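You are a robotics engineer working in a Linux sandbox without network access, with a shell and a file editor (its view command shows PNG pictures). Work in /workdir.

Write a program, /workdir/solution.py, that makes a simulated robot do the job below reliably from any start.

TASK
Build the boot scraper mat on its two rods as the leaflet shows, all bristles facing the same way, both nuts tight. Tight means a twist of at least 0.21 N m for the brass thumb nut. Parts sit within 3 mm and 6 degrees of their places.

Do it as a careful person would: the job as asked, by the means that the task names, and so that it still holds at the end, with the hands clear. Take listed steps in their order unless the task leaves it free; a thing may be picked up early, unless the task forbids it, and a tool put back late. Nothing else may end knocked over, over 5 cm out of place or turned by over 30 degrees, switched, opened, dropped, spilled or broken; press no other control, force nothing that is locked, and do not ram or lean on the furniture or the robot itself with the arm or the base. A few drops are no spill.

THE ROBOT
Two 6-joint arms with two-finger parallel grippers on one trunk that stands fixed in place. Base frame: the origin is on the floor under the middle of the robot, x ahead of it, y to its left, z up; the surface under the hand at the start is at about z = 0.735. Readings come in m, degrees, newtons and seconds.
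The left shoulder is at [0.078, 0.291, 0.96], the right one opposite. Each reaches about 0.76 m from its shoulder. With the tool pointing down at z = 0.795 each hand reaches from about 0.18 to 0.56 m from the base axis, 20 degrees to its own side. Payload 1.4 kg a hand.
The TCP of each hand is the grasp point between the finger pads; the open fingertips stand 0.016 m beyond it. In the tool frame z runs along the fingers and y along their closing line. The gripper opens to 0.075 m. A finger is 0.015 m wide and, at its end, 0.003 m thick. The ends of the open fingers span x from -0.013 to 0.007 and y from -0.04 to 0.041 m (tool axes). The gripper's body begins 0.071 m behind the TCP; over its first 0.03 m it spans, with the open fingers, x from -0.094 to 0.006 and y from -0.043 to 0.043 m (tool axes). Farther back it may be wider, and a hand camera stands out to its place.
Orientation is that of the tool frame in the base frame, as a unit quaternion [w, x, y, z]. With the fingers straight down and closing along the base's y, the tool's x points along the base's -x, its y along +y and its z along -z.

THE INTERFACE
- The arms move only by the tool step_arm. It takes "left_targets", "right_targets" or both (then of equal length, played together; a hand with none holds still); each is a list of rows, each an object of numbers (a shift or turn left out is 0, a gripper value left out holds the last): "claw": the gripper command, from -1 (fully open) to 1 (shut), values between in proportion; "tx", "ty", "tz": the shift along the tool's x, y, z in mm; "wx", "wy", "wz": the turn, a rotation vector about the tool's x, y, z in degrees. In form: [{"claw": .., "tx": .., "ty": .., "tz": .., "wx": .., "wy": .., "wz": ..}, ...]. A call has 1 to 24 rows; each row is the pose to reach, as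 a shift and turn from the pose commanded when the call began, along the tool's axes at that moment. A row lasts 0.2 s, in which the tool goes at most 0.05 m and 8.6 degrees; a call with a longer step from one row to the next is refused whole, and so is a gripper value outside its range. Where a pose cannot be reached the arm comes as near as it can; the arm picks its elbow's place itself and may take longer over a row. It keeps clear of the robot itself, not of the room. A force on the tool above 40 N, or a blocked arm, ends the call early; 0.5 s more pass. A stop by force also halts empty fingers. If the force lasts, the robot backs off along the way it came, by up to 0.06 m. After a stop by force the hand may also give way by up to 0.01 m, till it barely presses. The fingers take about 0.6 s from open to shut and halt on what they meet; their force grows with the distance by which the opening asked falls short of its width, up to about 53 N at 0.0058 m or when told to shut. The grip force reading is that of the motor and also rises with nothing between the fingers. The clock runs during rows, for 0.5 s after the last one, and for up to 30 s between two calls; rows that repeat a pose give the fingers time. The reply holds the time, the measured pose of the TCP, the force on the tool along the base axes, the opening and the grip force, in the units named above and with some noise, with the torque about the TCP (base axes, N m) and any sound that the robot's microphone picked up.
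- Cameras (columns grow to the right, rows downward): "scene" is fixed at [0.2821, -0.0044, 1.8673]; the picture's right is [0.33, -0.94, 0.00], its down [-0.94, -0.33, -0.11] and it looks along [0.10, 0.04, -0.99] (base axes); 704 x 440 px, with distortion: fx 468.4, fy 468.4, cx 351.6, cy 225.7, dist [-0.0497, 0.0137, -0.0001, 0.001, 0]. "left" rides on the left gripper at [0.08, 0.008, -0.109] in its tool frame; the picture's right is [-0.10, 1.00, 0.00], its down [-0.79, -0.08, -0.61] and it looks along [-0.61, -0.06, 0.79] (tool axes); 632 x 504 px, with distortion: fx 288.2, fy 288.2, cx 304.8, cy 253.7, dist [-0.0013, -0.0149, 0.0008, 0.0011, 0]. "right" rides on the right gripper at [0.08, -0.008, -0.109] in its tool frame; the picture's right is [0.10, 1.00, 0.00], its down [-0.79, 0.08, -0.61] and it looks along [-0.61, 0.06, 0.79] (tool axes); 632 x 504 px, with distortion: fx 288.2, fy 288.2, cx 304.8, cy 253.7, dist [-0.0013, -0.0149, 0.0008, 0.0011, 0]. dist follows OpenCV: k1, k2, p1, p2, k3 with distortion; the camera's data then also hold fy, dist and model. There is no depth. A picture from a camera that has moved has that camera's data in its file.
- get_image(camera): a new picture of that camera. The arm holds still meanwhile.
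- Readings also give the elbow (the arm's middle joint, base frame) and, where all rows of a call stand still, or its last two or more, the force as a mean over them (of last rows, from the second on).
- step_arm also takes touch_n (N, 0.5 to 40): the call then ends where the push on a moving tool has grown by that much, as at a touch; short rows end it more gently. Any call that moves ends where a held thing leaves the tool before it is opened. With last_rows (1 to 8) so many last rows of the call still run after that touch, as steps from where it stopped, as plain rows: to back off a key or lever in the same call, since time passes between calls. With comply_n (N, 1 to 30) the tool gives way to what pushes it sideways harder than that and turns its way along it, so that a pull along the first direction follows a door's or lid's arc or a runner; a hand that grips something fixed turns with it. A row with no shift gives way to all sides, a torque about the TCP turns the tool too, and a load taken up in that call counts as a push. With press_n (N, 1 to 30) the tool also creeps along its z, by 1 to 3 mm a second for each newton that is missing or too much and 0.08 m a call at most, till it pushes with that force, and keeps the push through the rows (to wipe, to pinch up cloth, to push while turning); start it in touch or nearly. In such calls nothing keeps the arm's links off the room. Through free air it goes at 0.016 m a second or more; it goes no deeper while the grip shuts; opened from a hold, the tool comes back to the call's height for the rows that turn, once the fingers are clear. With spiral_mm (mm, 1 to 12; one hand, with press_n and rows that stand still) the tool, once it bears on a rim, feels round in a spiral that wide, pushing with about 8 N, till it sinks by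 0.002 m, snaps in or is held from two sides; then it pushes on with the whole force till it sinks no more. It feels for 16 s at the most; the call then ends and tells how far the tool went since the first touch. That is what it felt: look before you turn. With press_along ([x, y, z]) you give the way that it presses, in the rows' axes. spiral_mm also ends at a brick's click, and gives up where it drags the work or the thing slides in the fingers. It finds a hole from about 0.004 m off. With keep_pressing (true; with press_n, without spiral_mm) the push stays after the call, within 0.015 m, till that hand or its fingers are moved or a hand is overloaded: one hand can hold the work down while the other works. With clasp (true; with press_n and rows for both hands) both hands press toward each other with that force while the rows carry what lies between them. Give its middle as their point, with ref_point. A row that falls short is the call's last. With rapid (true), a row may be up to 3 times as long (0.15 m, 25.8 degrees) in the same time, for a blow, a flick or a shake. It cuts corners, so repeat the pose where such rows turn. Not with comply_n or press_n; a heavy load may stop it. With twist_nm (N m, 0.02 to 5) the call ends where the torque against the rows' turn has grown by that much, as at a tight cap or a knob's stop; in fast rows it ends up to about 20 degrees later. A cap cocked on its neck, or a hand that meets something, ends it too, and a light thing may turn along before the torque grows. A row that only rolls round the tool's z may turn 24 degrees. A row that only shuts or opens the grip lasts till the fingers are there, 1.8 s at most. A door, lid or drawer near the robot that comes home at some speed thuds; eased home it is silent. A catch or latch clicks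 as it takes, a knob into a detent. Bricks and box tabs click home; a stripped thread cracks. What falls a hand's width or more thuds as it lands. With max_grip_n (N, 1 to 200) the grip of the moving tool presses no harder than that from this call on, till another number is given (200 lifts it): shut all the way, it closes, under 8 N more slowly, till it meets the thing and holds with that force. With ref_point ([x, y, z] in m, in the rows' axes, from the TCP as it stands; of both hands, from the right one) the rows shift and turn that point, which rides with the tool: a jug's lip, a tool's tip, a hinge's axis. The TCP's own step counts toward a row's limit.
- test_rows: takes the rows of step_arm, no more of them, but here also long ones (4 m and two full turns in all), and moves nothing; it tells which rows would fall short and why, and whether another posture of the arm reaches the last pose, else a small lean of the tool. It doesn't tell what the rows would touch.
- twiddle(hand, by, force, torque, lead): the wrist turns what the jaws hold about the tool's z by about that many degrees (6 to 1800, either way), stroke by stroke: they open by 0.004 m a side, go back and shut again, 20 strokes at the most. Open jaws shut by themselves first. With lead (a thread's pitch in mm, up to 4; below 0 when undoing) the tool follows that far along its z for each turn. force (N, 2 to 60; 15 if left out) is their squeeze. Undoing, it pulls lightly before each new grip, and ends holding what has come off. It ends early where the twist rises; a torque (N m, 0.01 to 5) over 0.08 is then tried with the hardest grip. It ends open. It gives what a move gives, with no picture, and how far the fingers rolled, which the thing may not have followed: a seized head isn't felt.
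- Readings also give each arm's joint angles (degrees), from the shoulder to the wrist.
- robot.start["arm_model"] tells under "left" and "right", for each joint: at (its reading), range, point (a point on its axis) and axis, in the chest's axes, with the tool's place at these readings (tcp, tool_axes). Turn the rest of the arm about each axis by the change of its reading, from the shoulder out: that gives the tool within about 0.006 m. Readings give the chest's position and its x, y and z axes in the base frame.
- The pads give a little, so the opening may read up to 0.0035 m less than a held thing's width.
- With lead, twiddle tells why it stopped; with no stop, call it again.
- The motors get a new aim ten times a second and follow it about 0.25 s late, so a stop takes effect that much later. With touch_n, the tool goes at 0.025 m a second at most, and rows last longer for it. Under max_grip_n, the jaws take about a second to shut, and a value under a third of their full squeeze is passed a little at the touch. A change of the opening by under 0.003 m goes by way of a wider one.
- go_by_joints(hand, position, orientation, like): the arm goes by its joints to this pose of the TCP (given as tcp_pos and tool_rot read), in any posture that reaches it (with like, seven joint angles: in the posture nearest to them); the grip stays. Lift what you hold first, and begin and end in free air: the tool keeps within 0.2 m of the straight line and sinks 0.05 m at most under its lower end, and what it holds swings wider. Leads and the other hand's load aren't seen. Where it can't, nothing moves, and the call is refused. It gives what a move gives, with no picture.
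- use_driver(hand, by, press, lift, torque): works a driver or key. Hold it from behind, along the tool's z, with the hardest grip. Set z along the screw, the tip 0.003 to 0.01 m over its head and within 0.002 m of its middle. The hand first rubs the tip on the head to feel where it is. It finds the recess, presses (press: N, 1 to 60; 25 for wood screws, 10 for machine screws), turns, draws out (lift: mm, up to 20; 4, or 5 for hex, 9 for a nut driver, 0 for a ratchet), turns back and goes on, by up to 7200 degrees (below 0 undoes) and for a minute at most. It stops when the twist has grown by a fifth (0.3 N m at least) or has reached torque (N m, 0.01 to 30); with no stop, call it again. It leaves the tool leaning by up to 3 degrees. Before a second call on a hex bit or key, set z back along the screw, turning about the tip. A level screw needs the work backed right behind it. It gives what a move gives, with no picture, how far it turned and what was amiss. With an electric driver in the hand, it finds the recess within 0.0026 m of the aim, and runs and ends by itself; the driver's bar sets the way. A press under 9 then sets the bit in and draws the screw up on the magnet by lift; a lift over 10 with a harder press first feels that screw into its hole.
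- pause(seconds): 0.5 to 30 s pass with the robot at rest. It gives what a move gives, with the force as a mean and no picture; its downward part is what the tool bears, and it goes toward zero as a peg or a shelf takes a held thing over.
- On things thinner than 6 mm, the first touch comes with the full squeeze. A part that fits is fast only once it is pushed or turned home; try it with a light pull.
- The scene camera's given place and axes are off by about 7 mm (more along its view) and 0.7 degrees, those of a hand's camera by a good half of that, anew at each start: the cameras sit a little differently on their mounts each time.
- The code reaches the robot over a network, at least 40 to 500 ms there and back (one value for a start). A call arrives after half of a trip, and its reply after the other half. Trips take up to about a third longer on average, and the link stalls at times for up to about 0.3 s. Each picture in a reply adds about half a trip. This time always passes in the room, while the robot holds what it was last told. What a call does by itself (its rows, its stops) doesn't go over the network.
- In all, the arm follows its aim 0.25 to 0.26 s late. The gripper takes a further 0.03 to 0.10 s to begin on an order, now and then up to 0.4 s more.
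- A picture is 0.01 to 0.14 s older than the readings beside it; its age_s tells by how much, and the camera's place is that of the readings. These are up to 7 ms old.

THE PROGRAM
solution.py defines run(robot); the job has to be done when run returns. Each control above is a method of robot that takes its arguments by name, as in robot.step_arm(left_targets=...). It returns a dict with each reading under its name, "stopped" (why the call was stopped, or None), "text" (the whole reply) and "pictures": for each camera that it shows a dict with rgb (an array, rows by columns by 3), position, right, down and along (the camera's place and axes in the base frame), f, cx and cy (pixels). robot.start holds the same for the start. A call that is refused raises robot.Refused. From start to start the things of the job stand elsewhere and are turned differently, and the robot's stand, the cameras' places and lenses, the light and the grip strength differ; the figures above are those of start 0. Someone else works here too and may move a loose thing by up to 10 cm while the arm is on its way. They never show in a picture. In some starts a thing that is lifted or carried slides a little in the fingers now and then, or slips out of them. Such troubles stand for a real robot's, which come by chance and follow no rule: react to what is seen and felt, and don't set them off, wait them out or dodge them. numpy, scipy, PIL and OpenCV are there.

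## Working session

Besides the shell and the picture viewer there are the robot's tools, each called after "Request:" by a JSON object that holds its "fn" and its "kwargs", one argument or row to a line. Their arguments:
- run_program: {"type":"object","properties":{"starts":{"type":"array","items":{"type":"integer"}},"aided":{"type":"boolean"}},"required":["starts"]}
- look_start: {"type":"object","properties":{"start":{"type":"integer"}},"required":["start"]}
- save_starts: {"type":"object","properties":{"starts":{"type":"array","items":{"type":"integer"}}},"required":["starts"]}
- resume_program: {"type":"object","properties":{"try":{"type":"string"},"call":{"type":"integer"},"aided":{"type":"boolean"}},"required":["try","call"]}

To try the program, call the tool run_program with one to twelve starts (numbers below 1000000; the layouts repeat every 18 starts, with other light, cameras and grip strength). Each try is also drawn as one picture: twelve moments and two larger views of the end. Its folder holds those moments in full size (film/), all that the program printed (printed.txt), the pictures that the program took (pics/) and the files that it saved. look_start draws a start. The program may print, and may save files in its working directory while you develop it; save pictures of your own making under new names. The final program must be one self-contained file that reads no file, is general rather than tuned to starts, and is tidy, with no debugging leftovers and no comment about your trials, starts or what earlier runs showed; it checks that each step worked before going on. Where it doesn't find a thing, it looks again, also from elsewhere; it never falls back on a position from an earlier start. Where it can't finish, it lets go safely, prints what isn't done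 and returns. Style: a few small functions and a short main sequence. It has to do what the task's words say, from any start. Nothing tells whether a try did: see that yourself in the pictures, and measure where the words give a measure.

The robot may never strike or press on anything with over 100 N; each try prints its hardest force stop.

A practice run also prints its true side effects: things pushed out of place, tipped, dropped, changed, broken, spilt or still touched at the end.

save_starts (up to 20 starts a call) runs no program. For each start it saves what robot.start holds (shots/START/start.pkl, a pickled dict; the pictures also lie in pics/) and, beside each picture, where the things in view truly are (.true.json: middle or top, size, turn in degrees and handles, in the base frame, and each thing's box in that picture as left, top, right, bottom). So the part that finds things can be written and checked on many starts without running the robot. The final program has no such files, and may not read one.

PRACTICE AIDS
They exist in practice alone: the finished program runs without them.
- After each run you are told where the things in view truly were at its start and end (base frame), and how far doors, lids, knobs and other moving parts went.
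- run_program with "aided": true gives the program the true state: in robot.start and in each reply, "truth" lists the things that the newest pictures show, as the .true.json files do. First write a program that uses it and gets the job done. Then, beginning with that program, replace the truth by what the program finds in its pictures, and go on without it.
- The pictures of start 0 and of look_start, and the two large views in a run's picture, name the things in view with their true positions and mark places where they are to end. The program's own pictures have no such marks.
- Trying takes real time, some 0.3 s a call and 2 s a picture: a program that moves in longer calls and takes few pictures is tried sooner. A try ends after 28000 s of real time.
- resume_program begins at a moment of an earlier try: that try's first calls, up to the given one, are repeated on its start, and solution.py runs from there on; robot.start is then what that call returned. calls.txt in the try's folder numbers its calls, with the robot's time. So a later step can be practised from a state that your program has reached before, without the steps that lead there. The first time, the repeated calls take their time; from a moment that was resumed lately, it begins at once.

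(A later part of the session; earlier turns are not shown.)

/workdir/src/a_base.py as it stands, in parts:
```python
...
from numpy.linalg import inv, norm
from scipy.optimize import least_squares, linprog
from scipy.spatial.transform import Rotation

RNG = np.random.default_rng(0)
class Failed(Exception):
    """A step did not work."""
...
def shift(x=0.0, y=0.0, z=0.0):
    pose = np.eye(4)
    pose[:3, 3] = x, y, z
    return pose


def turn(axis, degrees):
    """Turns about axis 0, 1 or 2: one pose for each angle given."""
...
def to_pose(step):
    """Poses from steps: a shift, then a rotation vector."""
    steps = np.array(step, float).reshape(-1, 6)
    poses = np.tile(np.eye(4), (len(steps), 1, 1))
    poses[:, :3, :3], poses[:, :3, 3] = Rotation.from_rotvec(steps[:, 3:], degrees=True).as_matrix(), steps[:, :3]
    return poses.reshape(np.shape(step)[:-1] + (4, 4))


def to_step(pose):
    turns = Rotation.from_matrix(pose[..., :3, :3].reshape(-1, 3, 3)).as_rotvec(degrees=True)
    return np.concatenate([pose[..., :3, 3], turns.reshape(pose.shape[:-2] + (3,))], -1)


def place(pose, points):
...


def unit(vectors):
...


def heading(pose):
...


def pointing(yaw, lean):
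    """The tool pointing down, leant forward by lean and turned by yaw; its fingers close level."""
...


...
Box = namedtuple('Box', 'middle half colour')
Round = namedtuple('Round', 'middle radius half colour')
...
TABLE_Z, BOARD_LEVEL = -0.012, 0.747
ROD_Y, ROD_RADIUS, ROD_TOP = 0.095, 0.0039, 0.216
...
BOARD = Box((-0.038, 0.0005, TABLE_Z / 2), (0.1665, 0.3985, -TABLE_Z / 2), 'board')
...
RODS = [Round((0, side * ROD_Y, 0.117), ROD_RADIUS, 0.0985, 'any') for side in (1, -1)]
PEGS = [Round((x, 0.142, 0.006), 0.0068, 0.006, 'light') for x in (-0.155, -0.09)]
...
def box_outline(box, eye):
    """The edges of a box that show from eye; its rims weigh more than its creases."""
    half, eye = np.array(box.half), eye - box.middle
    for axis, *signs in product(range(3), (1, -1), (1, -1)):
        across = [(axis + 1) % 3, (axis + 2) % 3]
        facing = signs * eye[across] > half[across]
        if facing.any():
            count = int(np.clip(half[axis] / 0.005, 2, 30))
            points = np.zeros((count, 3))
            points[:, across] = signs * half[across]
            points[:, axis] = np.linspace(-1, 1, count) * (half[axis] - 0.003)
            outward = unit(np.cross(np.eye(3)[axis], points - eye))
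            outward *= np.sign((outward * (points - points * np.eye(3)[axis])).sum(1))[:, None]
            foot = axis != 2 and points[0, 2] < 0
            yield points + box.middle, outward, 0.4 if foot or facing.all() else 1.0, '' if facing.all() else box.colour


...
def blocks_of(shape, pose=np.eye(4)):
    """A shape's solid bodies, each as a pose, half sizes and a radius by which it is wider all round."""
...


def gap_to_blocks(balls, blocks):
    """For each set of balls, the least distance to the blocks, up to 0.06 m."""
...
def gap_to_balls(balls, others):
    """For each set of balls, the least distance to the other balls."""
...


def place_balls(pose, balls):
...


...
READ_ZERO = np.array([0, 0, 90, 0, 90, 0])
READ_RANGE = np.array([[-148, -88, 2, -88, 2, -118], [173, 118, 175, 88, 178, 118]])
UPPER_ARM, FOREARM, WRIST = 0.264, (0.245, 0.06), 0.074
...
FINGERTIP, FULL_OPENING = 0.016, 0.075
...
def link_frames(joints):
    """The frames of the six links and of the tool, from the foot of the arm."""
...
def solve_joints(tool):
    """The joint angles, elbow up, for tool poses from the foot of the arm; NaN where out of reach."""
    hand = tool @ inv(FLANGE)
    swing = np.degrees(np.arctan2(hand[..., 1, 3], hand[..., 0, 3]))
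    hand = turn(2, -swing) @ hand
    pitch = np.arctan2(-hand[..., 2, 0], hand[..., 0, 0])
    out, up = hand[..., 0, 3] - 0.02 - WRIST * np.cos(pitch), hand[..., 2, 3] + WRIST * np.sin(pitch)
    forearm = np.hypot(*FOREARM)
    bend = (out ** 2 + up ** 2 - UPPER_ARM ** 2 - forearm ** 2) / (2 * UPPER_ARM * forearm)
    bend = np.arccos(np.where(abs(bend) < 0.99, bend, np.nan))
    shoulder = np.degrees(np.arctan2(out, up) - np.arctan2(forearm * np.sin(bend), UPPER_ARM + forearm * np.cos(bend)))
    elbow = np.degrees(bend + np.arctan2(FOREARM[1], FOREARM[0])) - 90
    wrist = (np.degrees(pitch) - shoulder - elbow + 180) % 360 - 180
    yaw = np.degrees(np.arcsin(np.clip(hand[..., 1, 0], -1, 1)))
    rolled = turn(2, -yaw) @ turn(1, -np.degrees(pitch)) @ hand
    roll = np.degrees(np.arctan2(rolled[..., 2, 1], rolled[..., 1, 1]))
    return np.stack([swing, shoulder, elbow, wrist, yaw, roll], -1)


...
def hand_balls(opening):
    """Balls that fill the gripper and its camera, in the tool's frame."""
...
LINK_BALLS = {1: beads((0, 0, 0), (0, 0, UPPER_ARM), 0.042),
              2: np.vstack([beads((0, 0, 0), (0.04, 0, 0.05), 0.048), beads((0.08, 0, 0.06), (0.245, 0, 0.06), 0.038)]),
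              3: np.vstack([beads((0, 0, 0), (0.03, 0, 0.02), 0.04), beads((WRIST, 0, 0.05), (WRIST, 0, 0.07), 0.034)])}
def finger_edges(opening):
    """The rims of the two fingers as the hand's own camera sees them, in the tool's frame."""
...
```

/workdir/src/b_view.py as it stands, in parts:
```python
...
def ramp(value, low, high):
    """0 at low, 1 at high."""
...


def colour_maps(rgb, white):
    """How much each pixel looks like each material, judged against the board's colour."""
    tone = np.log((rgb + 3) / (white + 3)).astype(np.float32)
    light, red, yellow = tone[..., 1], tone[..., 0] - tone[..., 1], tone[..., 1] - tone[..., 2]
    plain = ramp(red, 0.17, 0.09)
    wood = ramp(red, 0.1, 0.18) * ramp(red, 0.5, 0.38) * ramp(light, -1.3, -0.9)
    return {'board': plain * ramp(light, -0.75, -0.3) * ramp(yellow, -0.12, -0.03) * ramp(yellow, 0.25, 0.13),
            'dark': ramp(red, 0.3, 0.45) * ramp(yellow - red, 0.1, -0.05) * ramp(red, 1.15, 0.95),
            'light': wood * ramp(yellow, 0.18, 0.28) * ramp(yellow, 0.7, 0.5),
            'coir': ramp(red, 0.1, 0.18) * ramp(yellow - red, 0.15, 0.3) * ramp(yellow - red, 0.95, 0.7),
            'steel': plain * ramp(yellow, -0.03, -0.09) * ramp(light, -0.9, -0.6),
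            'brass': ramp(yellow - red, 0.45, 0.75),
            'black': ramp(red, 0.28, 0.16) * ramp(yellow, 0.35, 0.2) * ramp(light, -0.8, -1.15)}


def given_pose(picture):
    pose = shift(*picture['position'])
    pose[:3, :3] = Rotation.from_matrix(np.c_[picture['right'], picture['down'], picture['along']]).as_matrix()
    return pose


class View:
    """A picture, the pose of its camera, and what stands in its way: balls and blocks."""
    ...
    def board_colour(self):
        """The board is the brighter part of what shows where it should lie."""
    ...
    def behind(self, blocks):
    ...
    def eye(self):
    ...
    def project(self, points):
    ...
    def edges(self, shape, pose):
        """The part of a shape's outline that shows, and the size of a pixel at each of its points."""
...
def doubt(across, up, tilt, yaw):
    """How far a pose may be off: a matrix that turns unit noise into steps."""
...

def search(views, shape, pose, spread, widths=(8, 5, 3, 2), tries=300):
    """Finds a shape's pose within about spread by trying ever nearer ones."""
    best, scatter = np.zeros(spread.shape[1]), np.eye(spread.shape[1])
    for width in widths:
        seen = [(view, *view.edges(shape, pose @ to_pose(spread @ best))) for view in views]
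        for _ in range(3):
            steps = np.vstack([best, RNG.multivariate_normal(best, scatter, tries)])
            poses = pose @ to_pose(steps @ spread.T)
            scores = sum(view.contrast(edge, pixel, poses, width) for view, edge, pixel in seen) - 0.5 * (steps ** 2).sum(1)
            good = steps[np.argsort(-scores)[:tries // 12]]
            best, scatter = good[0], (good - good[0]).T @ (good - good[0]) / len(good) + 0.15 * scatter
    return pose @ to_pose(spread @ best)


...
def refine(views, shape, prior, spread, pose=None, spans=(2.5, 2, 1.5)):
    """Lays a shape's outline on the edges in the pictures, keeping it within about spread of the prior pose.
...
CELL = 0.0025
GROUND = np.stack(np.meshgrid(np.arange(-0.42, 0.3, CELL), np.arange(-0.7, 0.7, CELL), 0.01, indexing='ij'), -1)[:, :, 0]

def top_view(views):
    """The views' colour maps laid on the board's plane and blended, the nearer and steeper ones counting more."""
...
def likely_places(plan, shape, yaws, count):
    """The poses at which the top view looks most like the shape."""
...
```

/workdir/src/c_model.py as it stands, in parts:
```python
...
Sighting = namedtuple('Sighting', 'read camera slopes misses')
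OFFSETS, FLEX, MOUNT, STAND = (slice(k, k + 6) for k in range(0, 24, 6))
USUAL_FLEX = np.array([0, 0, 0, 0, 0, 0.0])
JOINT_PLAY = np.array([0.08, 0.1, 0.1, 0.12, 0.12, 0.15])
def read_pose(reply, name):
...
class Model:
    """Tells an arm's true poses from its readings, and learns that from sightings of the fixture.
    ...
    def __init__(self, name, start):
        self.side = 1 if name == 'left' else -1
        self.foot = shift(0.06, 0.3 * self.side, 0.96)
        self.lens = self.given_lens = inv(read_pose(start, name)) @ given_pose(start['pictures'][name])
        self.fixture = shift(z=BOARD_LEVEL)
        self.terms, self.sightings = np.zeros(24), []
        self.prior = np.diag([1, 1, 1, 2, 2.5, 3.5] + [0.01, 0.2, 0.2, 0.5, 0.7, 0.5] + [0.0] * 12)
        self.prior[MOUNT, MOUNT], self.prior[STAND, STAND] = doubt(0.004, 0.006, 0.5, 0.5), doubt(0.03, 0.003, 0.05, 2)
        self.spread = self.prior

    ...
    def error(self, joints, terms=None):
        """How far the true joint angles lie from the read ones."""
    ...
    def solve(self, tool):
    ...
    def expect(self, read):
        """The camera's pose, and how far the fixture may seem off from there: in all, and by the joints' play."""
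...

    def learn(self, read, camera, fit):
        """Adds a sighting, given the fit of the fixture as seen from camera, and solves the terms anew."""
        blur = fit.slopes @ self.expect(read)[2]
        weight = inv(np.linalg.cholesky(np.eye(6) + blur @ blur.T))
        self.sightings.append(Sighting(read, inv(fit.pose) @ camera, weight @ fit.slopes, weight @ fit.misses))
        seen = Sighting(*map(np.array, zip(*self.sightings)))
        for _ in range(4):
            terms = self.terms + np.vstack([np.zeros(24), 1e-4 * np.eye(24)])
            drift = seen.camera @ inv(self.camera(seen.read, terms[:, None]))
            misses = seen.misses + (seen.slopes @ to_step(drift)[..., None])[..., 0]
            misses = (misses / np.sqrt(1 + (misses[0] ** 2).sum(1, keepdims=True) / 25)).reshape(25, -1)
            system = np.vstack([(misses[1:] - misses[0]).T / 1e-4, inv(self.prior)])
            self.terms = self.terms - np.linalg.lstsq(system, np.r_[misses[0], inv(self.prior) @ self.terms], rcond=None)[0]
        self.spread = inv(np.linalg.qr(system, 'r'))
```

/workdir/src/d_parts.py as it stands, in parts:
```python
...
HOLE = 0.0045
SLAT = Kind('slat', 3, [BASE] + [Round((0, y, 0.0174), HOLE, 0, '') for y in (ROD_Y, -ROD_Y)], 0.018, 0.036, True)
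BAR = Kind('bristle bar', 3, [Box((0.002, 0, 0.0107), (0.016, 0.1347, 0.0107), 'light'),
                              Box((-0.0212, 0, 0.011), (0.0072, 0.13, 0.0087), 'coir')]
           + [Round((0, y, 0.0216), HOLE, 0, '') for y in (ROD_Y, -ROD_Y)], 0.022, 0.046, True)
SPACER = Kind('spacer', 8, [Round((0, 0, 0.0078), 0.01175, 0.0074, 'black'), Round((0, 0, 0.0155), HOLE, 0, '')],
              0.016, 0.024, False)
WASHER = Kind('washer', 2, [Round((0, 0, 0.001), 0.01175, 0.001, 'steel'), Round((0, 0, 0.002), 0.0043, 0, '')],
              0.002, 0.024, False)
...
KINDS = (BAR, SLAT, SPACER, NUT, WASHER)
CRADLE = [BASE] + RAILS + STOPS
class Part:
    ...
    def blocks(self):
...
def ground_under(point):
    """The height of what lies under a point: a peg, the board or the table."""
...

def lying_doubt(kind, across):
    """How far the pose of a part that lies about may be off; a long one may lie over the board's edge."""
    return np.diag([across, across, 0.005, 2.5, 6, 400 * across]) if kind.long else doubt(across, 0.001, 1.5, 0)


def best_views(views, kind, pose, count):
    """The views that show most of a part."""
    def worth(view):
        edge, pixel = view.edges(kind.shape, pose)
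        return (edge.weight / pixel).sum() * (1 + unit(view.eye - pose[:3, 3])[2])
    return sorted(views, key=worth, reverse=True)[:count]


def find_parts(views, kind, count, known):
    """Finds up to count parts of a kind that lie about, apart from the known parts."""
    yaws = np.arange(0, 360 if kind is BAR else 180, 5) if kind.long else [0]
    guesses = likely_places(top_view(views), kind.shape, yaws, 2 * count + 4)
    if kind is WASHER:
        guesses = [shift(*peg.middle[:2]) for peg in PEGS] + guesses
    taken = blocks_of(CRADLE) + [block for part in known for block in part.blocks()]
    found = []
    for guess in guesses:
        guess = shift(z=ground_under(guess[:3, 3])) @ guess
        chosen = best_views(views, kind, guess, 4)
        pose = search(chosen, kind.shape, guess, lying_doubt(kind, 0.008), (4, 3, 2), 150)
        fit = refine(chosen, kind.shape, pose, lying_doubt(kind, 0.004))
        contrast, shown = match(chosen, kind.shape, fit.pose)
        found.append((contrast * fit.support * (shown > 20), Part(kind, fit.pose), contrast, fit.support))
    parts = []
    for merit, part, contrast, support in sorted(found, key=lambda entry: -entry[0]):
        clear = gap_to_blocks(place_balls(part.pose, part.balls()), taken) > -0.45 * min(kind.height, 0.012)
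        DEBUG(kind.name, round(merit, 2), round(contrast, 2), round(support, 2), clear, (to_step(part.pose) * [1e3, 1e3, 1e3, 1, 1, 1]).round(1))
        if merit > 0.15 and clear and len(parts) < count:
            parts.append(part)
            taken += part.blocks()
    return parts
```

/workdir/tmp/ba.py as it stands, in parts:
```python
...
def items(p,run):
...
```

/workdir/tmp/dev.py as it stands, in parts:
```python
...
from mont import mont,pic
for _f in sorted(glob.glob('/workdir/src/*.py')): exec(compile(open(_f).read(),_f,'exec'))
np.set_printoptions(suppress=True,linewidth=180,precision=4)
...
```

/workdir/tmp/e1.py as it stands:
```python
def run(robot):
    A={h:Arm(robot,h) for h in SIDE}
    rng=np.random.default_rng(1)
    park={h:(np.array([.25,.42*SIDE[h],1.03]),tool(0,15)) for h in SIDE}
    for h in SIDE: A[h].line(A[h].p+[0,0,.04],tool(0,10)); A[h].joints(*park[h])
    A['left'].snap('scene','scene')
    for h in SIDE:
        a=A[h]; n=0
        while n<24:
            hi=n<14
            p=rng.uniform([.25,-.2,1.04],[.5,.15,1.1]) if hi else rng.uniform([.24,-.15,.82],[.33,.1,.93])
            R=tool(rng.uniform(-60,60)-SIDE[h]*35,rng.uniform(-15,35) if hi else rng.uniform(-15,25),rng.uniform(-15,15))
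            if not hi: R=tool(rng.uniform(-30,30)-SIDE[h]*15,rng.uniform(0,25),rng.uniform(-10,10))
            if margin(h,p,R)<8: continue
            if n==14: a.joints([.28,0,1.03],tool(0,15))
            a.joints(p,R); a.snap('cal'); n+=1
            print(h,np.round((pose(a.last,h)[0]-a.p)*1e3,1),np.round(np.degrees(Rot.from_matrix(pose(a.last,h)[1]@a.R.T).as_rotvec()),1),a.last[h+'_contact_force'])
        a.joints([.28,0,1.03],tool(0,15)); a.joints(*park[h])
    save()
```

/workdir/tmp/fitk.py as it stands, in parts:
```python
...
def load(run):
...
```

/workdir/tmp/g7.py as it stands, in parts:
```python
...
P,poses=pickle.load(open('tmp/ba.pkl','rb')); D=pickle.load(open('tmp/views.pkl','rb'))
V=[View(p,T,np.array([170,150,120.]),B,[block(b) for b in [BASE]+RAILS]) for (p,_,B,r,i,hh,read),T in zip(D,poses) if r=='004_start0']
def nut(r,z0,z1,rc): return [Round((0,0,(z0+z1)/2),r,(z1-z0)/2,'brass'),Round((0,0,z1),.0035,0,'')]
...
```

```bash
cd /workdir && python3 - <<'E'
s=open('src/a_base.py').read()
s=s.replace("READ_RANGE = np.array([[-148, -88, 2, -88, 2, -118]","READ_RANGE = np.array([[-148, -70, 22, -88, 2, -118]")
s=s.replace("abs(bend) < 0.99","abs(bend) < 1")
s=s.replace("yield points + box.middle, outward, 0.4 if foot or facing.all() else 1.0, '' if facing.all() else box.colour",
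"faint = foot or facing.all() or box.colour == 'coir'\n            yield points + box.middle, outward, 0.4 if faint else 1.0, '' if facing.all() else box.colour")
open('src/a_base.py','w').write(s)
s=open('src/b_view.py').read()
a=s.index("    plain = ramp("); b=s.index("def given_pose")
s=s[:a]+'''    wood, golden = ramp(red, 0.12, 0.2) * ramp(red, 0.75, 0.6), yellow - red
    return {'board': ramp(red, 0.17, 0.09) * ramp(light, -0.75, -0.3) * ramp(yellow, -0.12, -0.03) * ramp(yellow, 0.25, 0.13),
            'dark': wood * ramp(golden, 0.05, -0.04) * ramp(light, -0.25, -0.5),
            'light': wood * ramp(golden, -0.04, 0.03) * ramp(golden, 0.25, 0.15) * ramp(light, -1.4, -1.0),
            'coir': wood * ramp(golden, 0.12, 0.22) * ramp(golden, 0.7, 0.5),
            'brass': ramp(golden, 0.4, 0.6),
            'black': ramp(red, 0.22, 0.12) * ramp(yellow, 0.3, 0.15) * ramp(light, -0.75, -1.1)}


'''+s[b:]
s=s.replace('''def search(views''','''def narrowed(spread, other):
    """What is left of two doubts about the same pose."""
    return inv(np.linalg.cholesky(inv(spread @ spread.T) + inv(other @ other.T))).T


def search(views''')
s=s.replace("GROUND = np.stack(np.meshgrid(np.arange(-0.42, 0.3, CELL)","GROUND = np.stack(np.meshgrid(np.arange(-0.38, 0.24, CELL)")
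open('src/b_view.py','w').write(s)
s=open('src/d_parts.py').read()
s=s.replace("""[Box((0.002, 0, 0.0107), (0.016, 0.1347, 0.0107), 'light'),
                              Box((-0.0212, 0, 0.011), (0.0072, 0.13, 0.0087), 'coir')]
           + [Round((0, y, 0.0216), HOLE""","""[Box((0.0047, 0, 0.011), (0.0133, 0.1346, 0.0109), 'light'),
                              Box((-0.018, 0, 0.0108), (0.0094, 0.1313, 0.0085), 'coir')]
           + [Round((0, y, 0.0219), HOLE""")
s=s.replace("0.001, 'steel')","0.001, 'any')")
a=s.index("def lying_doubt"); b=s.index("def best_views")
s=s[:a]+'''def resting(kind, pose):
    """The pose with which a part lies at that place; a long one may lie across the board's edge."""
    level = shift(*pose[:2, 3]) @ turn(2, heading(pose))
    if not kind.long:
        return shift(z=ground_under(pose[:3, 3])) @ level
    middle, half = kind.shape[0][:2]
    sole = np.array(list(product(np.linspace(-half[0], half[0], 5), np.linspace(-half[1], half[1], 28), [0])))
    ground = [ground_under(point) for point in place(level @ shift(middle[0]), sole)]
    height, across, along = linprog([1, 0, 0], -np.c_[np.ones(len(sole)), sole[:, :2]], np.negative(ground), bounds=(None, None)).x
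    return level @ shift(middle[0], 0, height) @ turn(1, -np.degrees(across)) @ turn(0, np.degrees(along)) @ shift(-middle[0])


def fit_lying(views, kind, guess, across):
    """Fits a part that lies within about that distance of the guess."""
    rough = np.diag([across, across, 0.003, 1.5, 3, 400 * across]) if kind.long else doubt(across, 0.001, 1, 0)
    fine = np.diag([0.004, 0.004, 0.002, 1, 3, 2]) if kind.long else doubt(0.004, 0.001, 1, 0)
    pose = search(views, kind.shape, resting(kind, guess), rough, (5, 3, 2), 150)
    return refine(views, kind.shape, resting(kind, pose), fine, pose)


'''+s[b:]
a=s.index("    guesses = likely_places"); b=s.index("    taken = ")
s=s[:a]+'''    guesses = [shift(*peg.middle) for peg in PEGS] if kind is WASHER else likely_places(top_view(views), kind.shape, yaws, count + 4)
'''+s[b:]
s=s.replace('''        guess = shift(z=ground_under(guess[:3, 3])) @ guess
        chosen = best_views(views, kind, guess, 4)
        pose = search(chosen, kind.shape, guess, lying_doubt(kind, 0.008), (4, 3, 2), 150)
        fit = refine(chosen, kind.shape, pose, lying_doubt(kind, 0.004))
''','''        chosen = best_views(views, kind, resting(kind, guess), 4)
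        fit = fit_lying(chosen, kind, guess, 0.002 if kind is WASHER else 0.008)
''')
open('src/d_parts.py','w').write(s)
s=open('src/c_model.py').read()
s=s.replace("USUAL_FLEX = np.array([0, 0, 0, 0, 0, 0.0])","USUAL_FLEX = np.array([0, 0.08, -0.05, 0.33, 0.5, 0])")
s=s.replace("[0.01, 0.2, 0.2, 0.5, 0.7, 0.5]","[0.01, 0.06, 0.12, 0.25, 0.5, 0.5]")
s=s.replace("doubt(0.004, 0.006, 0.5, 0.5), doubt(0.03, 0.003, 0.05, 2)","doubt(0.003, 0.006, 0.35, 0.35), doubt(0.03, 0.002, 0.05, 1)")
s=s.replace("self.fixture = shift(z=BOARD_LEVEL)","self.fixture = shift(0.45, 0, BOARD_LEVEL)")
a=s.index("    def learn(")
s=s[:a]+'''    def learn(self, read, camera, fit):
        """Adds a sighting, given the fit of the fixture as seen from camera."""
        blur = fit.slopes @ self.expect(read)[2]
        weight = inv(np.linalg.cholesky(np.eye(6) + blur @ blur.T))
        self.sightings.append(Sighting(read, inv(fit.pose) @ camera, weight @ fit.slopes, weight @ fit.misses))
        self.adjust()

    def learn_mount(self, pictures):
        """Finds how the camera sits from where the open fingers show in its pictures."""
        views = [View(picture, self.lens, np.full(3, 140.0)) for picture in pictures]
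        spread = to_step(self.lens @ to_pose(1e-3 * self.prior[MOUNT, MOUNT].T) @ inv(self.lens)).T / 1e-3
        shape = finger_edges(FULL_OPENING)
        fit = refine(views, shape, np.eye(4), spread, search(views, shape, np.eye(4), spread))
        DEBUG('mount', round(fit.support, 2), (to_step(inv(self.lens) @ inv(fit.pose) @ self.lens) * 1e3)[:3].round(1), (self.terms[MOUNT] * 1e3)[:3].round(1))
        if fit.support > 0.65:
            self.lens, self.terms[MOUNT] = inv(fit.pose) @ self.lens, 0
            about_tips = inv(self.lens) @ to_pose(1e-3 * doubt(0.0006, 0.0006, 0.35, 0.35)) @ self.lens
            self.prior[MOUNT, MOUNT] = to_step(about_tips).T / 1e-3
            self.adjust()

    def adjust(self):
        """Solves the terms anew from all sightings."""
'''+s[s.index("        seen = Sighting(*map"):]
open('src/c_model.py','w').write(s)
E
cat > src/e_arm.py <<'E'


# ---------------------------------------------------------------- moving an arm

ROW_KEYS = ('tx', 'ty', 'tz', 'wx', 'wy', 'wz')
# A dying shake frees the joints from their friction, so that they come to rest where they are told.
SHAKE = np.outer([(1 - k / 12) * (1 if k % 4 < 2 else -1) for k in range(13)], [0.5, 1.4, -1.4, 0.8, 0.8, 0.8])


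def paced(waypoints, metres, degrees):
    """Joint angles along a path, so close that the tool goes and turns no more than given between them."""
    rows = []
    for start, end in zip(waypoints, waypoints[1:]):
        fine = np.linspace(start, end, 41)
        tools = link_frames(fine)[-1]
        steps = to_step(inv(tools[:-1]) @ tools[1:])
        cost = np.max([norm(steps[:, :3], axis=1) / metres, norm(steps[:, 3:], axis=1) / degrees,
                       abs(np.diff(fine, axis=0)).max(1) / (1.3 * degrees)], axis=0) + 1e-9
        cost = np.r_[0, np.cumsum(cost)]
        shares = np.interp(np.linspace(0, cost[-1], int(cost[-1]) + 2)[1:], cost, np.linspace(0, 1, 41))
        rows.extend(start + np.outer(shares, end - start))
    return np.array(rows)


def between(start, end, count):
    """Poses on the straight way from start to end."""
    return start @ to_pose(np.outer(np.linspace(0, 1, count), to_step(inv(start) @ end)))


class Arm:
    """One arm. Joint angles are true ones, apart from those named read and aim."""

    def __init__(self, robot, name):
        self.robot, self.name, self.model = robot, name, Model(name, robot.start)
        self.other = self.white = self.load = self.hold = None
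        self.claw = -1.0
        self.note(robot.start)
        self.aim = self.read

    def note(self, reply):
        self.read = solve_joints(inv(self.model.foot) @ read_pose(reply, self.name))
        self.opening = reply[self.name + '_grip_width']
        self.reply = reply
        if self.load:
            self.load.pose = self.tool @ self.hold

    @property
    def joints(self):
        return self.read + self.model.error(self.read)

    @property
    def tool(self):
        return self.model.tool(self.joints)

    def balls(self, joints=None, opening=None, cargo=None):
        """The balls that fill the links, and those that fill the hand with its cargo."""
        frames = [self.model.stand @ frame for frame in link_frames(self.joints if joints is None else joints)]
        hand = hand_balls(self.opening if opening is None else opening)
        hand = hand if cargo is None else np.vstack([hand, cargo])
        links = np.concatenate([place_balls(frames[k], balls) for k, balls in LINK_BALLS.items()], -2)
        return links, place_balls(frames[-1], hand)

    def cargo(self):
        """The balls of what it holds, in the tool's frame."""
        return place_balls(self.hold, self.load.balls()) if self.load else np.zeros((0, 4))

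    def send(self, aims, **options):
        """Plays rows, given as joint angles to be read; tells why the arm stopped early, if it did."""
        for first in range(0, len(aims), 24):
            batch = aims[first:first + 24]
            steps = to_step(inv(link_frames(self.aim)[-1]) @ link_frames(batch)[-1]) * [1000, 1000, 1000, 1, 1, 1]
            rows = [dict(zip(ROW_KEYS, step), claw=self.claw) for step in steps.tolist()]
            reply = self.robot.step_arm(**{self.name + '_targets': rows}, **options)
            self.note(reply)
            self.other.note(reply)
            self.aim = self.read if reply['stopped'] else batch[-1]
            TRACE(self, batch, options, reply)
            if reply['stopped']:
                return reply['stopped']
        return None

    def follow(self, waypoints, metres=0.035, degrees=7.0, shake=0.0, **options):
        """Goes by the joints through the waypoints, and at the last one shakes by that much."""
        waypoints = np.atleast_2d(waypoints)
        aims = paced([self.aim, *(waypoints - self.model.error(waypoints - self.model.error(waypoints)))], metres, degrees)
        return self.send(np.vstack([aims, aims[-1] + (shake * SHAKE if shake else np.zeros((1, 6)))]), **options)

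    def settle(self, waypoints, **options):
        """Goes to a place in free air, and takes note of how far from its aim the arm rests."""
        stopped = self.follow(waypoints, shake=1.0, **options)
        self.aim = self.aim + 0.8 * (self.read - self.aim)
        return stopped

    def way_to(self, tool, start=None):
        """The joint angles along the straight way to a tool pose."""
        start = self.tool if start is None else start
        return self.model.solve(between(start, tool, int(norm((tool - start)[:3, 3]) / 0.01) + 3))

    def open(self, opening, **options):
        self.claw = float(np.clip(1 - 2 * opening / FULL_OPENING, -1, 1))
        self.send(np.array([self.aim]), **options)
E
cat > src/f_cell.py <<'E'


# ---------------------------------------------------------------- the cell: both arms and what stands round them

FIXTURE = [BOARD] + CRADLE + RODS
FURNITURE = [Box((0, 0, TABLE_Z - 0.2), (1, 1.5, 0.2), ''), Box((0.455, 0, 0), (0.3, 1.5, 0.05), ''),
             Box((0.475, 0, 0), (0.3, 1.5, 0.26), '')]
ROBOT = [Box((0.045, 0, 0.868), (0.12, 0.46, 0.028), ''), Box((-0.04, 0, 1.0), (0.08, 0.07, 1.0), '')]
ROBOT_BALLS = np.array([[0.06, y, 0.925, 0.055] for y in (0.3, -0.3)])
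PARKED = np.array([35, -25, 15, 75, 0, 0])


class Cell:
    def __init__(self, robot):
        self.robot, self.parts = robot, []
        self.arms = left, right = Arm(robot, 'left'), Arm(robot, 'right')
        left.other, right.other = right, left
        self.unseen = [Box((0, 0, 0), (1.5, 1.5, ROD_TOP + 0.02), '')]

    def part_blocks(self, *without):
        held = [arm.load for arm in self.arms]
        return [block for part in self.parts if part not in without and part not in held for block in part.blocks()]

    def gaps(self, arm, joints, opening=None, cargo=None, without=(), alone=False):
        """For each set of joint angles, the least distance from the arm and its cargo to anything else."""
        links, hand = arm.balls(joints, opening, arm.cargo() if cargo is None else cargo)
        base = arm.model.stand @ inv(arm.model.foot)
        room = blocks_of(FIXTURE + PEGS + FURNITURE) + blocks_of(ROBOT, base) + self.part_blocks(*without)
        whole = np.concatenate([links, hand], -2)
        own = np.minimum(gap_to_balls(hand, links[:, :7]), gap_to_balls(hand, place_balls(base, ROBOT_BALLS)))
        gaps = np.min([gap_to_blocks(whole, room), gap_to_blocks(hand, blocks_of(self.unseen)), own - 0.005], axis=0)
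        if not alone:
            gaps = np.minimum(gaps, gap_to_balls(whole, np.vstack(arm.other.balls(cargo=arm.other.cargo()))) - 0.012)
        ahead = place(inv(arm.model.stand), links[:, -1, :3])
        folded = (ahead[:, :2] * np.c_[np.cos(np.radians(joints[:, 0])), np.sin(np.radians(joints[:, 0]))]).sum(1) < 0.08
        return np.where(folded, -1, gaps)

    def route(self, arm, goal, margin=0.018, **options):
        """Waypoints by which the arm gets to the goal clear of everything, or None."""
        ends = np.array([arm.joints, goal])
        end_gaps = self.gaps(arm, ends, **options)

        def free(start, end):
            joints = np.linspace(start, end, int(abs(end - start).max() / 2.5) + 2)
            relaxed = (end_gaps - 0.001 + 0.0008 * abs(joints[:, None] - ends).max(2)).min(1)
            return (self.gaps(arm, joints, **options) >= np.minimum(margin, relaxed)).all()

        if free(*ends):
            return ends[1:]
        nodes = ends[0] + RNG.uniform(-0.1, 1.1, (400, 1)) * (ends[1] - ends[0]) + RNG.normal(0, 1, (400, 6)) * RNG.uniform(5, 40, (400, 1))
        nodes = nodes[arm.model.room(nodes) > 4]
        nodes = np.vstack([ends, nodes[self.gaps(arm, nodes, **options) > margin][:120]])
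        cost = 8 + norm((nodes[:, None] - nodes) * [1.3, 1.3, 1, 0.7, 0.7, 0.5], axis=2) ** 1.1
        checked = set()
        for _ in range(200):
            before = dijkstra(cost, indices=1, return_predecessors=True)[1]
            if before[0] < 0:
                break
            path = [0]
            while path[-1] != 1:
                path.append(before[path[-1]])
            for edge in zip(path, path[1:]):
                if edge not in checked and not free(*nodes[list(edge)]):
                    cost[edge] = cost[edge[::-1]] = 0
                    break
                checked.add(edge)
            else:
                return nodes[path[1:]]
        return None

    def travel(self, arm, goal, settle=False, **options):
        """Takes the arm to the goal, parking the other one if that is in the way."""
        path = self.route(arm, goal, **options) if self.gaps(arm, goal[None], **options) >= self.gaps(
            arm, goal[None], alone=True, **options).clip(max=0.012) else None
        if path is None and not arm.other.load:
            self.park(arm.other)
            path = self.route(arm, goal, **options)
        if path is None:
            raise Failed(f'no free way for the {arm.name} arm')
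        stopped = arm.settle(path) if settle else arm.follow(path)
        if stopped:
            raise Failed(f'the {arm.name} arm was stopped: {stopped}')

    def park(self, arm):
        goal = PARKED * [arm.model.side, 1, 1, 1, 1, 1]
        path = self.route(arm, goal) if abs(arm.joints - goal).max() > 8 else None
        if path is not None:
            arm.follow(path)

    # ------------------------------------------------------------ looking

    def landmarks(self):
        return FIXTURE + [body._replace(middle=part.pose[:3, 3] + body.middle)
                          for part in self.parts if part.placed for body in part.kind.shape if body.half]

    def screens(self, *without):
        """What may hide a part from a camera, apart from the arms."""
        return blocks_of(CRADLE + RODS) + [block for part in self.parts if part not in without for block in part.blocks()]

    def snap(self, arm):
        """A view from the arm's camera, posed as the arm's model expects it."""
        picture = self.robot.get_image(camera=arm.name)['pictures'][arm.name]
        read = solve_joints(inv(arm.model.foot) @ given_pose(picture) @ inv(arm.model.given_lens))
        return self.view_of(arm, picture, read, arm.other.joints, arm.other.opening, arm.opening)

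    def view_of(self, arm, picture, read, other_joints, other_opening, opening):
        own = np.vstack(arm.balls(read + arm.model.error(read), opening))
        other = np.vstack(arm.other.balls(other_joints, other_opening)) + [0, 0, 0, 0.0005]
        view = View(picture, arm.model.expect(read)[0], arm.white, np.vstack([own, other]),
                    blocks_of(ROBOT, arm.model.stand @ inv(arm.model.foot)))
        view.taken = arm, picture, read, other_joints, other_opening, opening
        return view

    def fix(self, view, learn=True):
        """The view with its camera's pose corrected by the fixture's edges in it."""
        arm, _, read = view.taken[:3]
        spread, shape = arm.model.expect(read)[1], self.landmarks()
        screened = view.behind(view.blocks + [block for part in self.parts if not part.placed for block in part.blocks()])
        pose = search([screened], shape, np.eye(4), spread, (8, 5, 3, 2) if len(arm.model.sightings) < 5 else (3, 2), 200)
        fit = refine([screened], shape, np.eye(4), spread, pose)
        DEBUG('fix', arm.name, round(fit.support, 2), (to_step(fit.pose) * [1e3, 1e3, 1e3, 1, 1, 1]).round(1))
        if fit.support > 0.4:
            camera = inv(fit.pose) @ view.pose
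            if learn:
                arm.model.learn(read, view.pose, fit)
                view = self.view_of(*view.taken)
            view.pose = camera
        SHOW('fix', [view.behind(screened.blocks)], shape, np.eye(4))
        return view

    def look(self, arm):
        return self.fix(self.snap(arm))

    def viewpoints(self, arm, target, near, far):
        """Joint angles that bring the target into the open half of the picture, and the cameras' poses there."""
        count = 8000
        tools = pointing(RNG.uniform(-120, 120, count), RNG.uniform(-30, 70, count)) @ turn(2, RNG.uniform(-100, 100, count))
        spots = unit(RNG.uniform((-0.45, -0.55, 1), (0.45, -0.25, 1), (count, 3))) * RNG.uniform(near, far, (count, 1))
        tools[:, :3, 3] = target - (tools[:, :3, :3] @ place(arm.model.mount, spots)[..., None])[..., 0]
        joints = arm.model.solve(tools)
        usable = arm.model.room(joints) > 7
        return joints[usable], tools[usable] @ arm.model.mount

    def first_free(self, arm, joints, merits, margin):
        """The best of the joint angles that are clear of everything, or None."""
        ranked = joints[np.argsort(-merits)[:900]]
        for first in range(0, len(ranked), 100):
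            free = ranked[first:first + 100][self.gaps(arm, ranked[first:first + 100]) > margin]
            if len(free):
                return free[0]
        return None

    def look_down(self, arm, target, near=0.3, far=0.48):
        """A view of the target from as steeply above as may be, in a posture unlike the earlier ones."""
        joints, cameras = self.viewpoints(arm, target, near, far)
        earlier = np.array([sighting.read for sighting in arm.model.sightings] + [arm.read])
        merits = unit(cameras[:, :3, 3] - target)[:, 2] + 0.003 * norm(joints[:, None] - earlier, axis=2).min(1).clip(max=60)
        goal = self.first_free(arm, joints, merits - 0.001 * norm(joints - arm.joints, axis=1), 0.025)
        if goal is None:
            return []
        self.travel(arm, goal)
        return [self.look(arm)]
E
cat > src/g_survey.py <<'E'


# ---------------------------------------------------------------- getting to know the place

def find_fixture(cell, arm):
    """Looks for the base slat in its cradle, and gives the arm's model its first sighting."""
    model = arm.model
    for swing in (0, -20, 40, -35, 50):
        arm.follow(arm.joints + [swing * model.side, 0, 0, 0, 0, 0])
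        view, found = cell.snap(arm), []
        read = view.taken[2]
        spread = model.expect(read)[1]
        for guess in likely_places(top_view([view]), CRADLE, np.arange(-12, 13, 3), 3):
            pose = search([view], FIXTURE, guess, narrowed(spread, doubt(0.008, 0.01, 10, 3)), (12, 7, 4, 2))
            found.append(refine([view], FIXTURE, guess, spread, pose))
        DEBUG('fixture', arm.name, [(round(fit.support, 2), (to_step(fit.pose) * [1e3, 1e3, 1e3, 1, 1, 1]).round(1)) for fit in found])
        fit = max(found, key=lambda fit: fit.support, default=None)
        if fit and fit.support > 0.5:
            SHOW('first', [view], FIXTURE, fit.pose)
            model.fixture = model.fixture @ shift(*fit.pose[:2, 3])
            model.learn(read, view.pose, fit)
            view.pose = inv(fit.pose) @ view.pose
            arm.white = view.board_colour()
            return view
    raise Failed('the base slat with its rods was not found')


def survey_targets(side):
    return np.array([(0, 0, 0.05), (-0.15, 0.12 * side, 0), (-0.05, 0.33 * side, 0), (-0.04, 0.48 * side, 0),
                     (0.06, 0.1 * side, 0), (0, -0.05 * side, 0.1)])


def calibrate(cell):
    """Lifts the hands, learns where both arms truly are, and gives the views taken meanwhile."""
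    for arm in cell.arms:
        arm.follow(arm.joints + [0, -10, 0, 0, 0, 0])
    views = [find_fixture(cell, arm) for arm in cell.arms]
    for arm in cell.arms:
        cell.park(arm.other)
        for target in survey_targets(arm.model.side):
            views += cell.look_down(arm, target)
        arm.model.learn_mount([view.picture for view in views if view.taken[0] is arm])
    cell.unseen = []
    return [cell.fix(cell.view_of(*view.taken), learn=False) for view in views]


def take_stock(cell, views):
    """Replaces the loose parts by those that the views show."""
    cell.parts = [part for part in cell.parts if part.placed or part in (arm.load for arm in cell.arms)]
    for kind in KINDS:
        screened = [view.behind(view.blocks + cell.screens()) for view in views]
        cell.parts += find_parts(screened, kind, kind.count - sum(part.kind is kind for part in cell.parts), cell.parts)
E
cat > src/a_debug.py <<'E'


import pickle, time
np.set_printoptions(suppress=True, linewidth=200, precision=4, legacy='1.25')
LOGF = open('debug.txt', 'w') if __name__ != 'dev' else None
STATE = dict(t=0, n=0, calls=0, t0=time.time())
def DEBUG(*a): print('[%d %.0fs r%.0f]' % (STATE['calls'], STATE['t'], time.time() - STATE['t0']), *a, file=LOGF, flush=True)
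def TRACE(arm, batch, options, reply):
    STATE['t'] = reply['t']; STATE['calls'] += 1
    extra = [l for l in reply['text'].split('\n') if not l.startswith(('t:', 'left_', 'right_', 'chest', 'left joints allow', 'right joints allow'))]
    DEBUG('   send', arm.name[0], len(batch), options or '', 'err', ((link_frames(arm.read)[-1] - link_frames(batch[-1])[-1])[:3, 3] * 1e3).round(1),
          'F', reply[arm.name + '_contact_force'], 'w', arm.opening, reply['stopped'] or '', *extra)
def SHOW(tag, views, shape, pose, zoom=None):
    if LOGF is None: return
    STATE['n'] += 1; ims = []
    for view in views:
        k = 2 if zoom is None else 5
        im = cv2.resize(view.picture['rgb'], None, fx=k, fy=k, interpolation=cv2.INTER_CUBIC)
        for u, v in (view.project(place(pose, view.edges(shape, pose)[0].points)) + .5) * k - .5:
            cv2.circle(im, (int(round(u * 16)), int(round(v * 16))), 14, (0, 255, 0), -1, cv2.LINE_AA, 4)
        if zoom is not None:
            u, v = np.clip(view.project(pose[:3, 3]) * k, 0, im.shape[1::-1]).astype(int); r = int(np.clip(zoom * k * 288 / norm(view.eye - pose[:3, 3]), 20, 1500))
            im = cv2.resize(np.pad(im, ((r, r), (r, r), (0, 0)))[v:v + 2 * r, u:u + 2 * r], (600, 600), interpolation=cv2.INTER_AREA)
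        ims.append(im[::-1, ::-1, ::-1])
    name = 'v%03d_%s.jpg' % (STATE['n'], tag); cv2.imwrite(name, np.hstack(ims)); DEBUG('   show', name)
def DUMP(name, data):
    if LOGF is not None: pickle.dump(data, open(name + '.pkl', 'wb'))
E
sed -i 's/^from scipy.spatial.transform import Rotation/from scipy.sparse.csgraph import dijkstra\nfrom scipy.spatial.transform import Rotation/; s/from scipy.optimize import least_squares, linprog/from scipy.optimize import linprog/' src/a_base.py
sed -i "s#glob.glob('/workdir/src/\*.py')#glob.glob('/workdir/src/[a-y]*.py')#" tmp/dev.py
cat > tmp/x1.py <<'E'


def run(robot):
    cell = Cell(robot)
    views = calibrate(cell)
    DUMP('survey', [(v.picture, v.pose, v.white, v.balls, v.blocks) for v in views])
    take_stock(cell, views)
    DUMP('state', ([arm.model.__dict__ | {'sightings': [tuple(s) for s in arm.model.sightings]} for arm in cell.arms], [(p.kind.name, p.pose) for p in cell.parts]))
    print([sum(p.kind is k for p in cell.parts) for k in KINDS], [(a.model.fixture @ to_pose(a.model.terms[STAND]))[:3, 3] for a in cell.arms])
E
cat > tmp/mk.sh <<'E'
#!/bin/bash
cd /workdir; cat src/[a-y]*.py "$@" > solution.py && python3 -m py_compile solution.py && wc -l solution.py
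E
chmod +x tmp/mk.sh; tmp/mk.sh tmp/x1.py; sed -i 's/block(b)/blocks_of([b])/' tmp/g8.py; python3 tmp/g8.py | awk '$NF!="" && ($2>0.1 || $3>0.1 && $1=="bristle" || NF<4)' | cut -c1-120 | head -70
python3 - <<'E'
import sys; sys.path.insert(0,'tmp')
from dev import *
print((shift(.06,.3,.96)@link_frames(PARKED*1.)[-1]).round(2))
E
```

```text
1036 solution.py
7 [array([151., 132., 101.], dtype=float32), array([150., 130., 100.], dtype=float32), array([164., 149., 115.], dtype=f
[0 0s r5] bristle bar 0.77 0.83 0.93 True [-35.4 367.9   0.1   0.4  -0.5  89.9]
[0 0s r5] bristle bar 0.74 0.85 0.87 True [-35.  214.3  -0.4   0.3  -0.4  90.1]
[0 0s r5] bristle bar 0.71 0.79 0.91 True [-35.2 291.3  -0.3   0.3  -0.4  90.1]
[0 0s r5] bristle bar 0.22 0.36 0.61 False [-35.3 300.4  -0.1  -0.1  -0.1 -89.9]
[0 0s r5] bristle bar 0.08 0.2 0.39 False [-35.2 177.8   0.8   2.8   4.7 -89.5]
[0 0s r5] bristle bar 0.02 0.06 0.43 True [247.3 667.9 -11.8  -0.5   1.2 175.1]
[0 0s r5] bristle bar 0.02 0.05 0.36 True [239.8 682.4  -8.4   1.   -1.5 179.8]
[0 0s r8] slat 0.55 0.68 0.81 True [ -35.  -210.    -0.     0.2   -0.2   89.9]
[0 0s r8] slat 0.53 0.67 0.78 True [ -34.9 -280.    -0.    -0.2    0.1   89.9]
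[0 0s r8] slat 0.15 0.41 0.35 True [ -27.9 -395.7    5.2   17.3  -16.3   86.3]
[0 0s r8] slat 0.1 0.3 0.33 False [  96.4 -210.5   -0.9   -0.5    0.    90.5]
[0 0s r8] slat 0.06 0.19 0.34 False [-149.1 -285.3   -0.1    2.9   -1.4    2.6]
[0 0s r8] slat 0.06 0.19 0.33 False [-149.2 -285.5   -0.2    2.8   -1.2    2.7]
[0 0s r8] slat 0.06 0.19 0.32 False [-149.1 -286.2   -0.9    2.8   -1.     2.6]
[0 0s r9] spacer 0.91 0.93 0.99 True [-71.4  17.   -0.3   0.2  -0.3  -0. ]
[0 0s r9] spacer 0.89 0.95 0.94 True [-201.4  105.8    0.1    0.4   -0.3    0. ]
[0 0s r9] spacer 0.89 0.95 0.94 True [-195.3   37.9   -0.2    0.1   -0.2    0. ]
[0 0s r9] spacer 0.87 0.89 0.98 True [-107.3  -61.    -0.4    0.    -0.6    0. ]
[0 0s r9] spacer 0.86 0.92 0.94 True [-163.3  -16.1   -0.4    0.1   -0.4   -0. ]
[0 0s r9] spacer 0.85 0.87 0.97 True [-157.2  -81.    -0.4    0.1   -0.4   -0. ]
[0 0s r9] spacer 0.75 0.82 0.92 True [59.8 83.1 -0.4 -0.1  0.1 -0. ]
[0 0s r9] spacer 0.67 0.67 1.0 True [-198.1 -226.1   -0.5    0.2   -0.6    0. ]
[0 0s r9] spacer 0.16 0.54 0.3 True [-330.6  624.3  -11.8   -0.    -0.    -0. ]
[0 0s r9] spacer 0.14 0.29 0.47 True [-294.9 -516.4  -12.1   -0.2    0.    -0. ]
[0 0s r9] spacer 0.07 0.37 0.2 True [-333.1  -34.1  -12.     0.    -0.1   -0. ]
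[0 0s r9] spacer 0.03 0.06 0.55 True [243.5 609.7 -11.9   0.1   0.   -0. ]
[0 0s r10] nut 0.61 0.77 0.8 True [50.7 30.   0.3 -0.  -0.3 -0. ]
[0 0s r10] nut 0.44 0.56 0.78 True [ -53.4 -336.7    0.4   -0.2   -0.2    0. ]
[0 0s r10] nut 0.24 0.46 0.52 True [-306.9 -576.   -11.9   -0.     0.     0. ]
[0 0s r10] nut 0.16 0.41 0.39 True [-306.4 -565.4  -12.1   -0.1    0.    -0. ]
[0 0s r10] nut 0.12 0.24 0.5 True [-312.3 -644.2  -12.3   -0.1    0.1   -0. ]
[0 0s r10] nut 0.1 0.37 0.28 True [-316.2 -681.8  -11.8   -0.1    0.     0. ]
[0 0s r11] washer 0.48 0.79 0.6 True [-154.3  142.6   11.3   -0.2    0.     0. ]
[0 0s r11] washer 0.45 0.65 0.7 True [-90.  142.3  11.7  -0.   -0.    0. ]
10.533642292022705 17
13 [array([168., 147., 114.], dtype=float32), array([164., 141., 109.], dtype=float32), array([132., 112.,  86.], dtype=
[0 0s r16] bristle bar 0.75 0.9 0.83 True [-35.1 214.2  -0.4   0.6  -0.6  90. ]
[0 0s r16] bristle bar 0.55 0.77 0.71 True [-72.8 298.3   0.2   0.7   0.8 -88.4]
[0 0s r16] bristle bar 0.55 0.74 0.74 True [-56.1 409.1  -1.5  -8.7  -6.1 -72. ]
[0 0s r16] bristle bar 0.14 0.35 0.41 False [-35.2 178.6  -2.   -1.3   1.2 -89.8]
[0 0s r16] bristle bar 0.06 0.13 0.43 True [252.7 703.5  -7.8  -1.3  -1.  177.2]
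[0 0s r16] bristle bar 0.05 0.13 0.41 True [254.6 705.9  -8.7  -1.2  -0.1 176.9]
[0 0s r16] bristle bar 0.05 0.11 0.46 True [255.  683.7  -8.8   0.8  -1.4 177.6]
[0 0s r19] slat 0.84 0.88 0.95 True [ -34.1 -438.7   -3.4    0.1   -5.3  148.7]
[0 0s r19] slat 0.78 0.79 0.98 True [ -34.9 -210.3   -0.4    0.3   -0.4   90. ]
[0 0s r19] slat 0.77 0.78 0.99 True [ -34.7 -281.1   -1.    -0.    -0.1   90.1]
[0 0s r19] slat 0.35 0.64 0.54 False [   9.8 -368.7    1.3    1.9    0.   141.7]
[0 0s r19] slat 0.16 0.42 0.37 False [  31.1 -316.7   -1.7    5.3   -3.5  157.1]
[0 0s r19] slat 0.09 0.28 0.31 False [ 133.1 -264.9   -0.9    5.     1.1   95.1]
[0 0s r19] slat 0.08 0.25 0.31 False [ -35.9 -244.5   -0.3    2.3   -3.5   73.3]
[0 0s r21] spacer 0.88 0.91 0.97 True [-197.3  140.    -0.3    0.3   -0.5    0. ]
[0 0s r21] spacer 0.86 0.88 0.98 True [ 65.  154.1  -0.5  -0.1  -0.    0. ]
[0 0s r21] spacer 0.84 0.85 0.99 True [-99.3 -94.1  -0.5   0.2  -0.    0. ]
[0 0s r21] spacer 0.83 0.84 1.0 True [-189.4  -40.    -0.4    0.3   -0.1   -0. ]
[0 0s r21] spacer 0.82 0.83 0.98 True [-130.2  -30.1   -0.4    0.3   -0.4    0. ]
[0 0s r21] spacer 0.69 0.7 0.99 True [-203.2 -188.3   -0.8    0.3   -0.1    0. ]
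[0 0s r21] spacer 0.59 0.69 0.85 True [ 55.7 -68.   -0.5  -0.2   0.2  -0. ]
[0 0s r21] spacer 0.57 0.66 0.87 True [  59.5 -118.1   -0.3    0.2    0.2   -0. ]
[0 0s r21] spacer 0.08 0.24 0.35 True [187.2 516.7 -11.4   0.1  -0.2   0. ]
[0 0s r21] spacer 0.07 0.25 0.28 True [ 52.2 416.4 -12.4   0.    0.1   0. ]
[0 0s r21] spacer 0.07 0.29 0.24 True [152.8 463.1 -12.7   0.2  -0.1   0. ]
[0 0s r21] spacer 0.04 0.31 0.14 True [135.6 714.9 -12.1  -0.   -0.   -0. ]
[0 0s r23] nut 0.77 0.81 0.94 True [-63.5  -2.1   0.1   0.   -0.1   0. ]
[0 0s r23] nut 0.68 0.82 0.84 True [-189.2   40.8   -0.    -0.3   -0.8   -0. ]
[0 0s r23] nut 0.08 0.23 0.34 True [-361.2 -583.9  -12.9   -0.3   -0.1    0. ]
[0 0s r23] nut 0.07 0.22 0.32 True [-300.2 -566.7  -12.     0.1    0.1    0. ]
[0 0s r23] nut 0.05 0.18 0.31 True [-357.8 -503.2  -12.1    0.2   -0.1    0. ]
[0 0s r23] nut 0.05 0.25 0.21 True [-250.7 -564.4  -11.8    0.1    0.     0. ]
[0 0s r23] washer 0.37 0.63 0.59 True [-154.5  143.2   12.1   -0.6    0.1    0. ]
[[-0.74 -0.57  0.35  0.22]
 [-0.52  0.82  0.24  0.42]
 [-0.42  0.   -0.91  1.06]
 [ 0.    0.    0.    1.  ]]Traceback (most recent call last):
  File "/workdir/tmp/g8.py", line 11, in <module>
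    mont([(np.dstack([m['dark']+m['light']+m['brass'],m['board']*.5+m['light']*.7+m['brass']+m['coir']+m['steel']*.3,m['black']+m['board']*.5+m['steel']*.7]).clip(0,1)*255).astype('u1')[::-1,::-1]],1,'tmp/a.png',2)
                                                                                                       ~^^^^^^^^^
KeyError: 'steel'
```

```bash
cd /workdir && python3 - <<'E'
s=open('src/d_parts.py').read()
s=s.replace('''def resting(kind, pose):
    """The pose with which a part lies at that place; a long one may lie across the board's edge."""''','''def resting(kind, pose, bias=0.0):
    """The pose with which a part lies at that place; a long one may tip over the board's edge, the sooner for bias."""''')
s=s.replace("linprog([1, 0, 0], -np.c_","linprog([1, bias, 0], -np.c_")
a=s.index("    pose = search(views, kind.shape, resting"); b=s.index("def best_views")
s=s[:a]+'''    fits = []
    for bias in (-0.006, 0.006):
        if not fits or not np.allclose(resting(kind, guess, bias), resting(kind, guess, -bias), atol=0.02):
            pose = search(views, kind.shape, resting(kind, guess, bias), rough, (5, 3, 2), 150)
            fits.append(refine(views, kind.shape, resting(kind, pose, bias), fine, pose))
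    return max(fits, key=lambda fit: fit.support)


'''+s[b:]
open('src/d_parts.py','w').write(s)
E
tmp/mk.sh tmp/x1.py
```

```text
1040 solution.py
```

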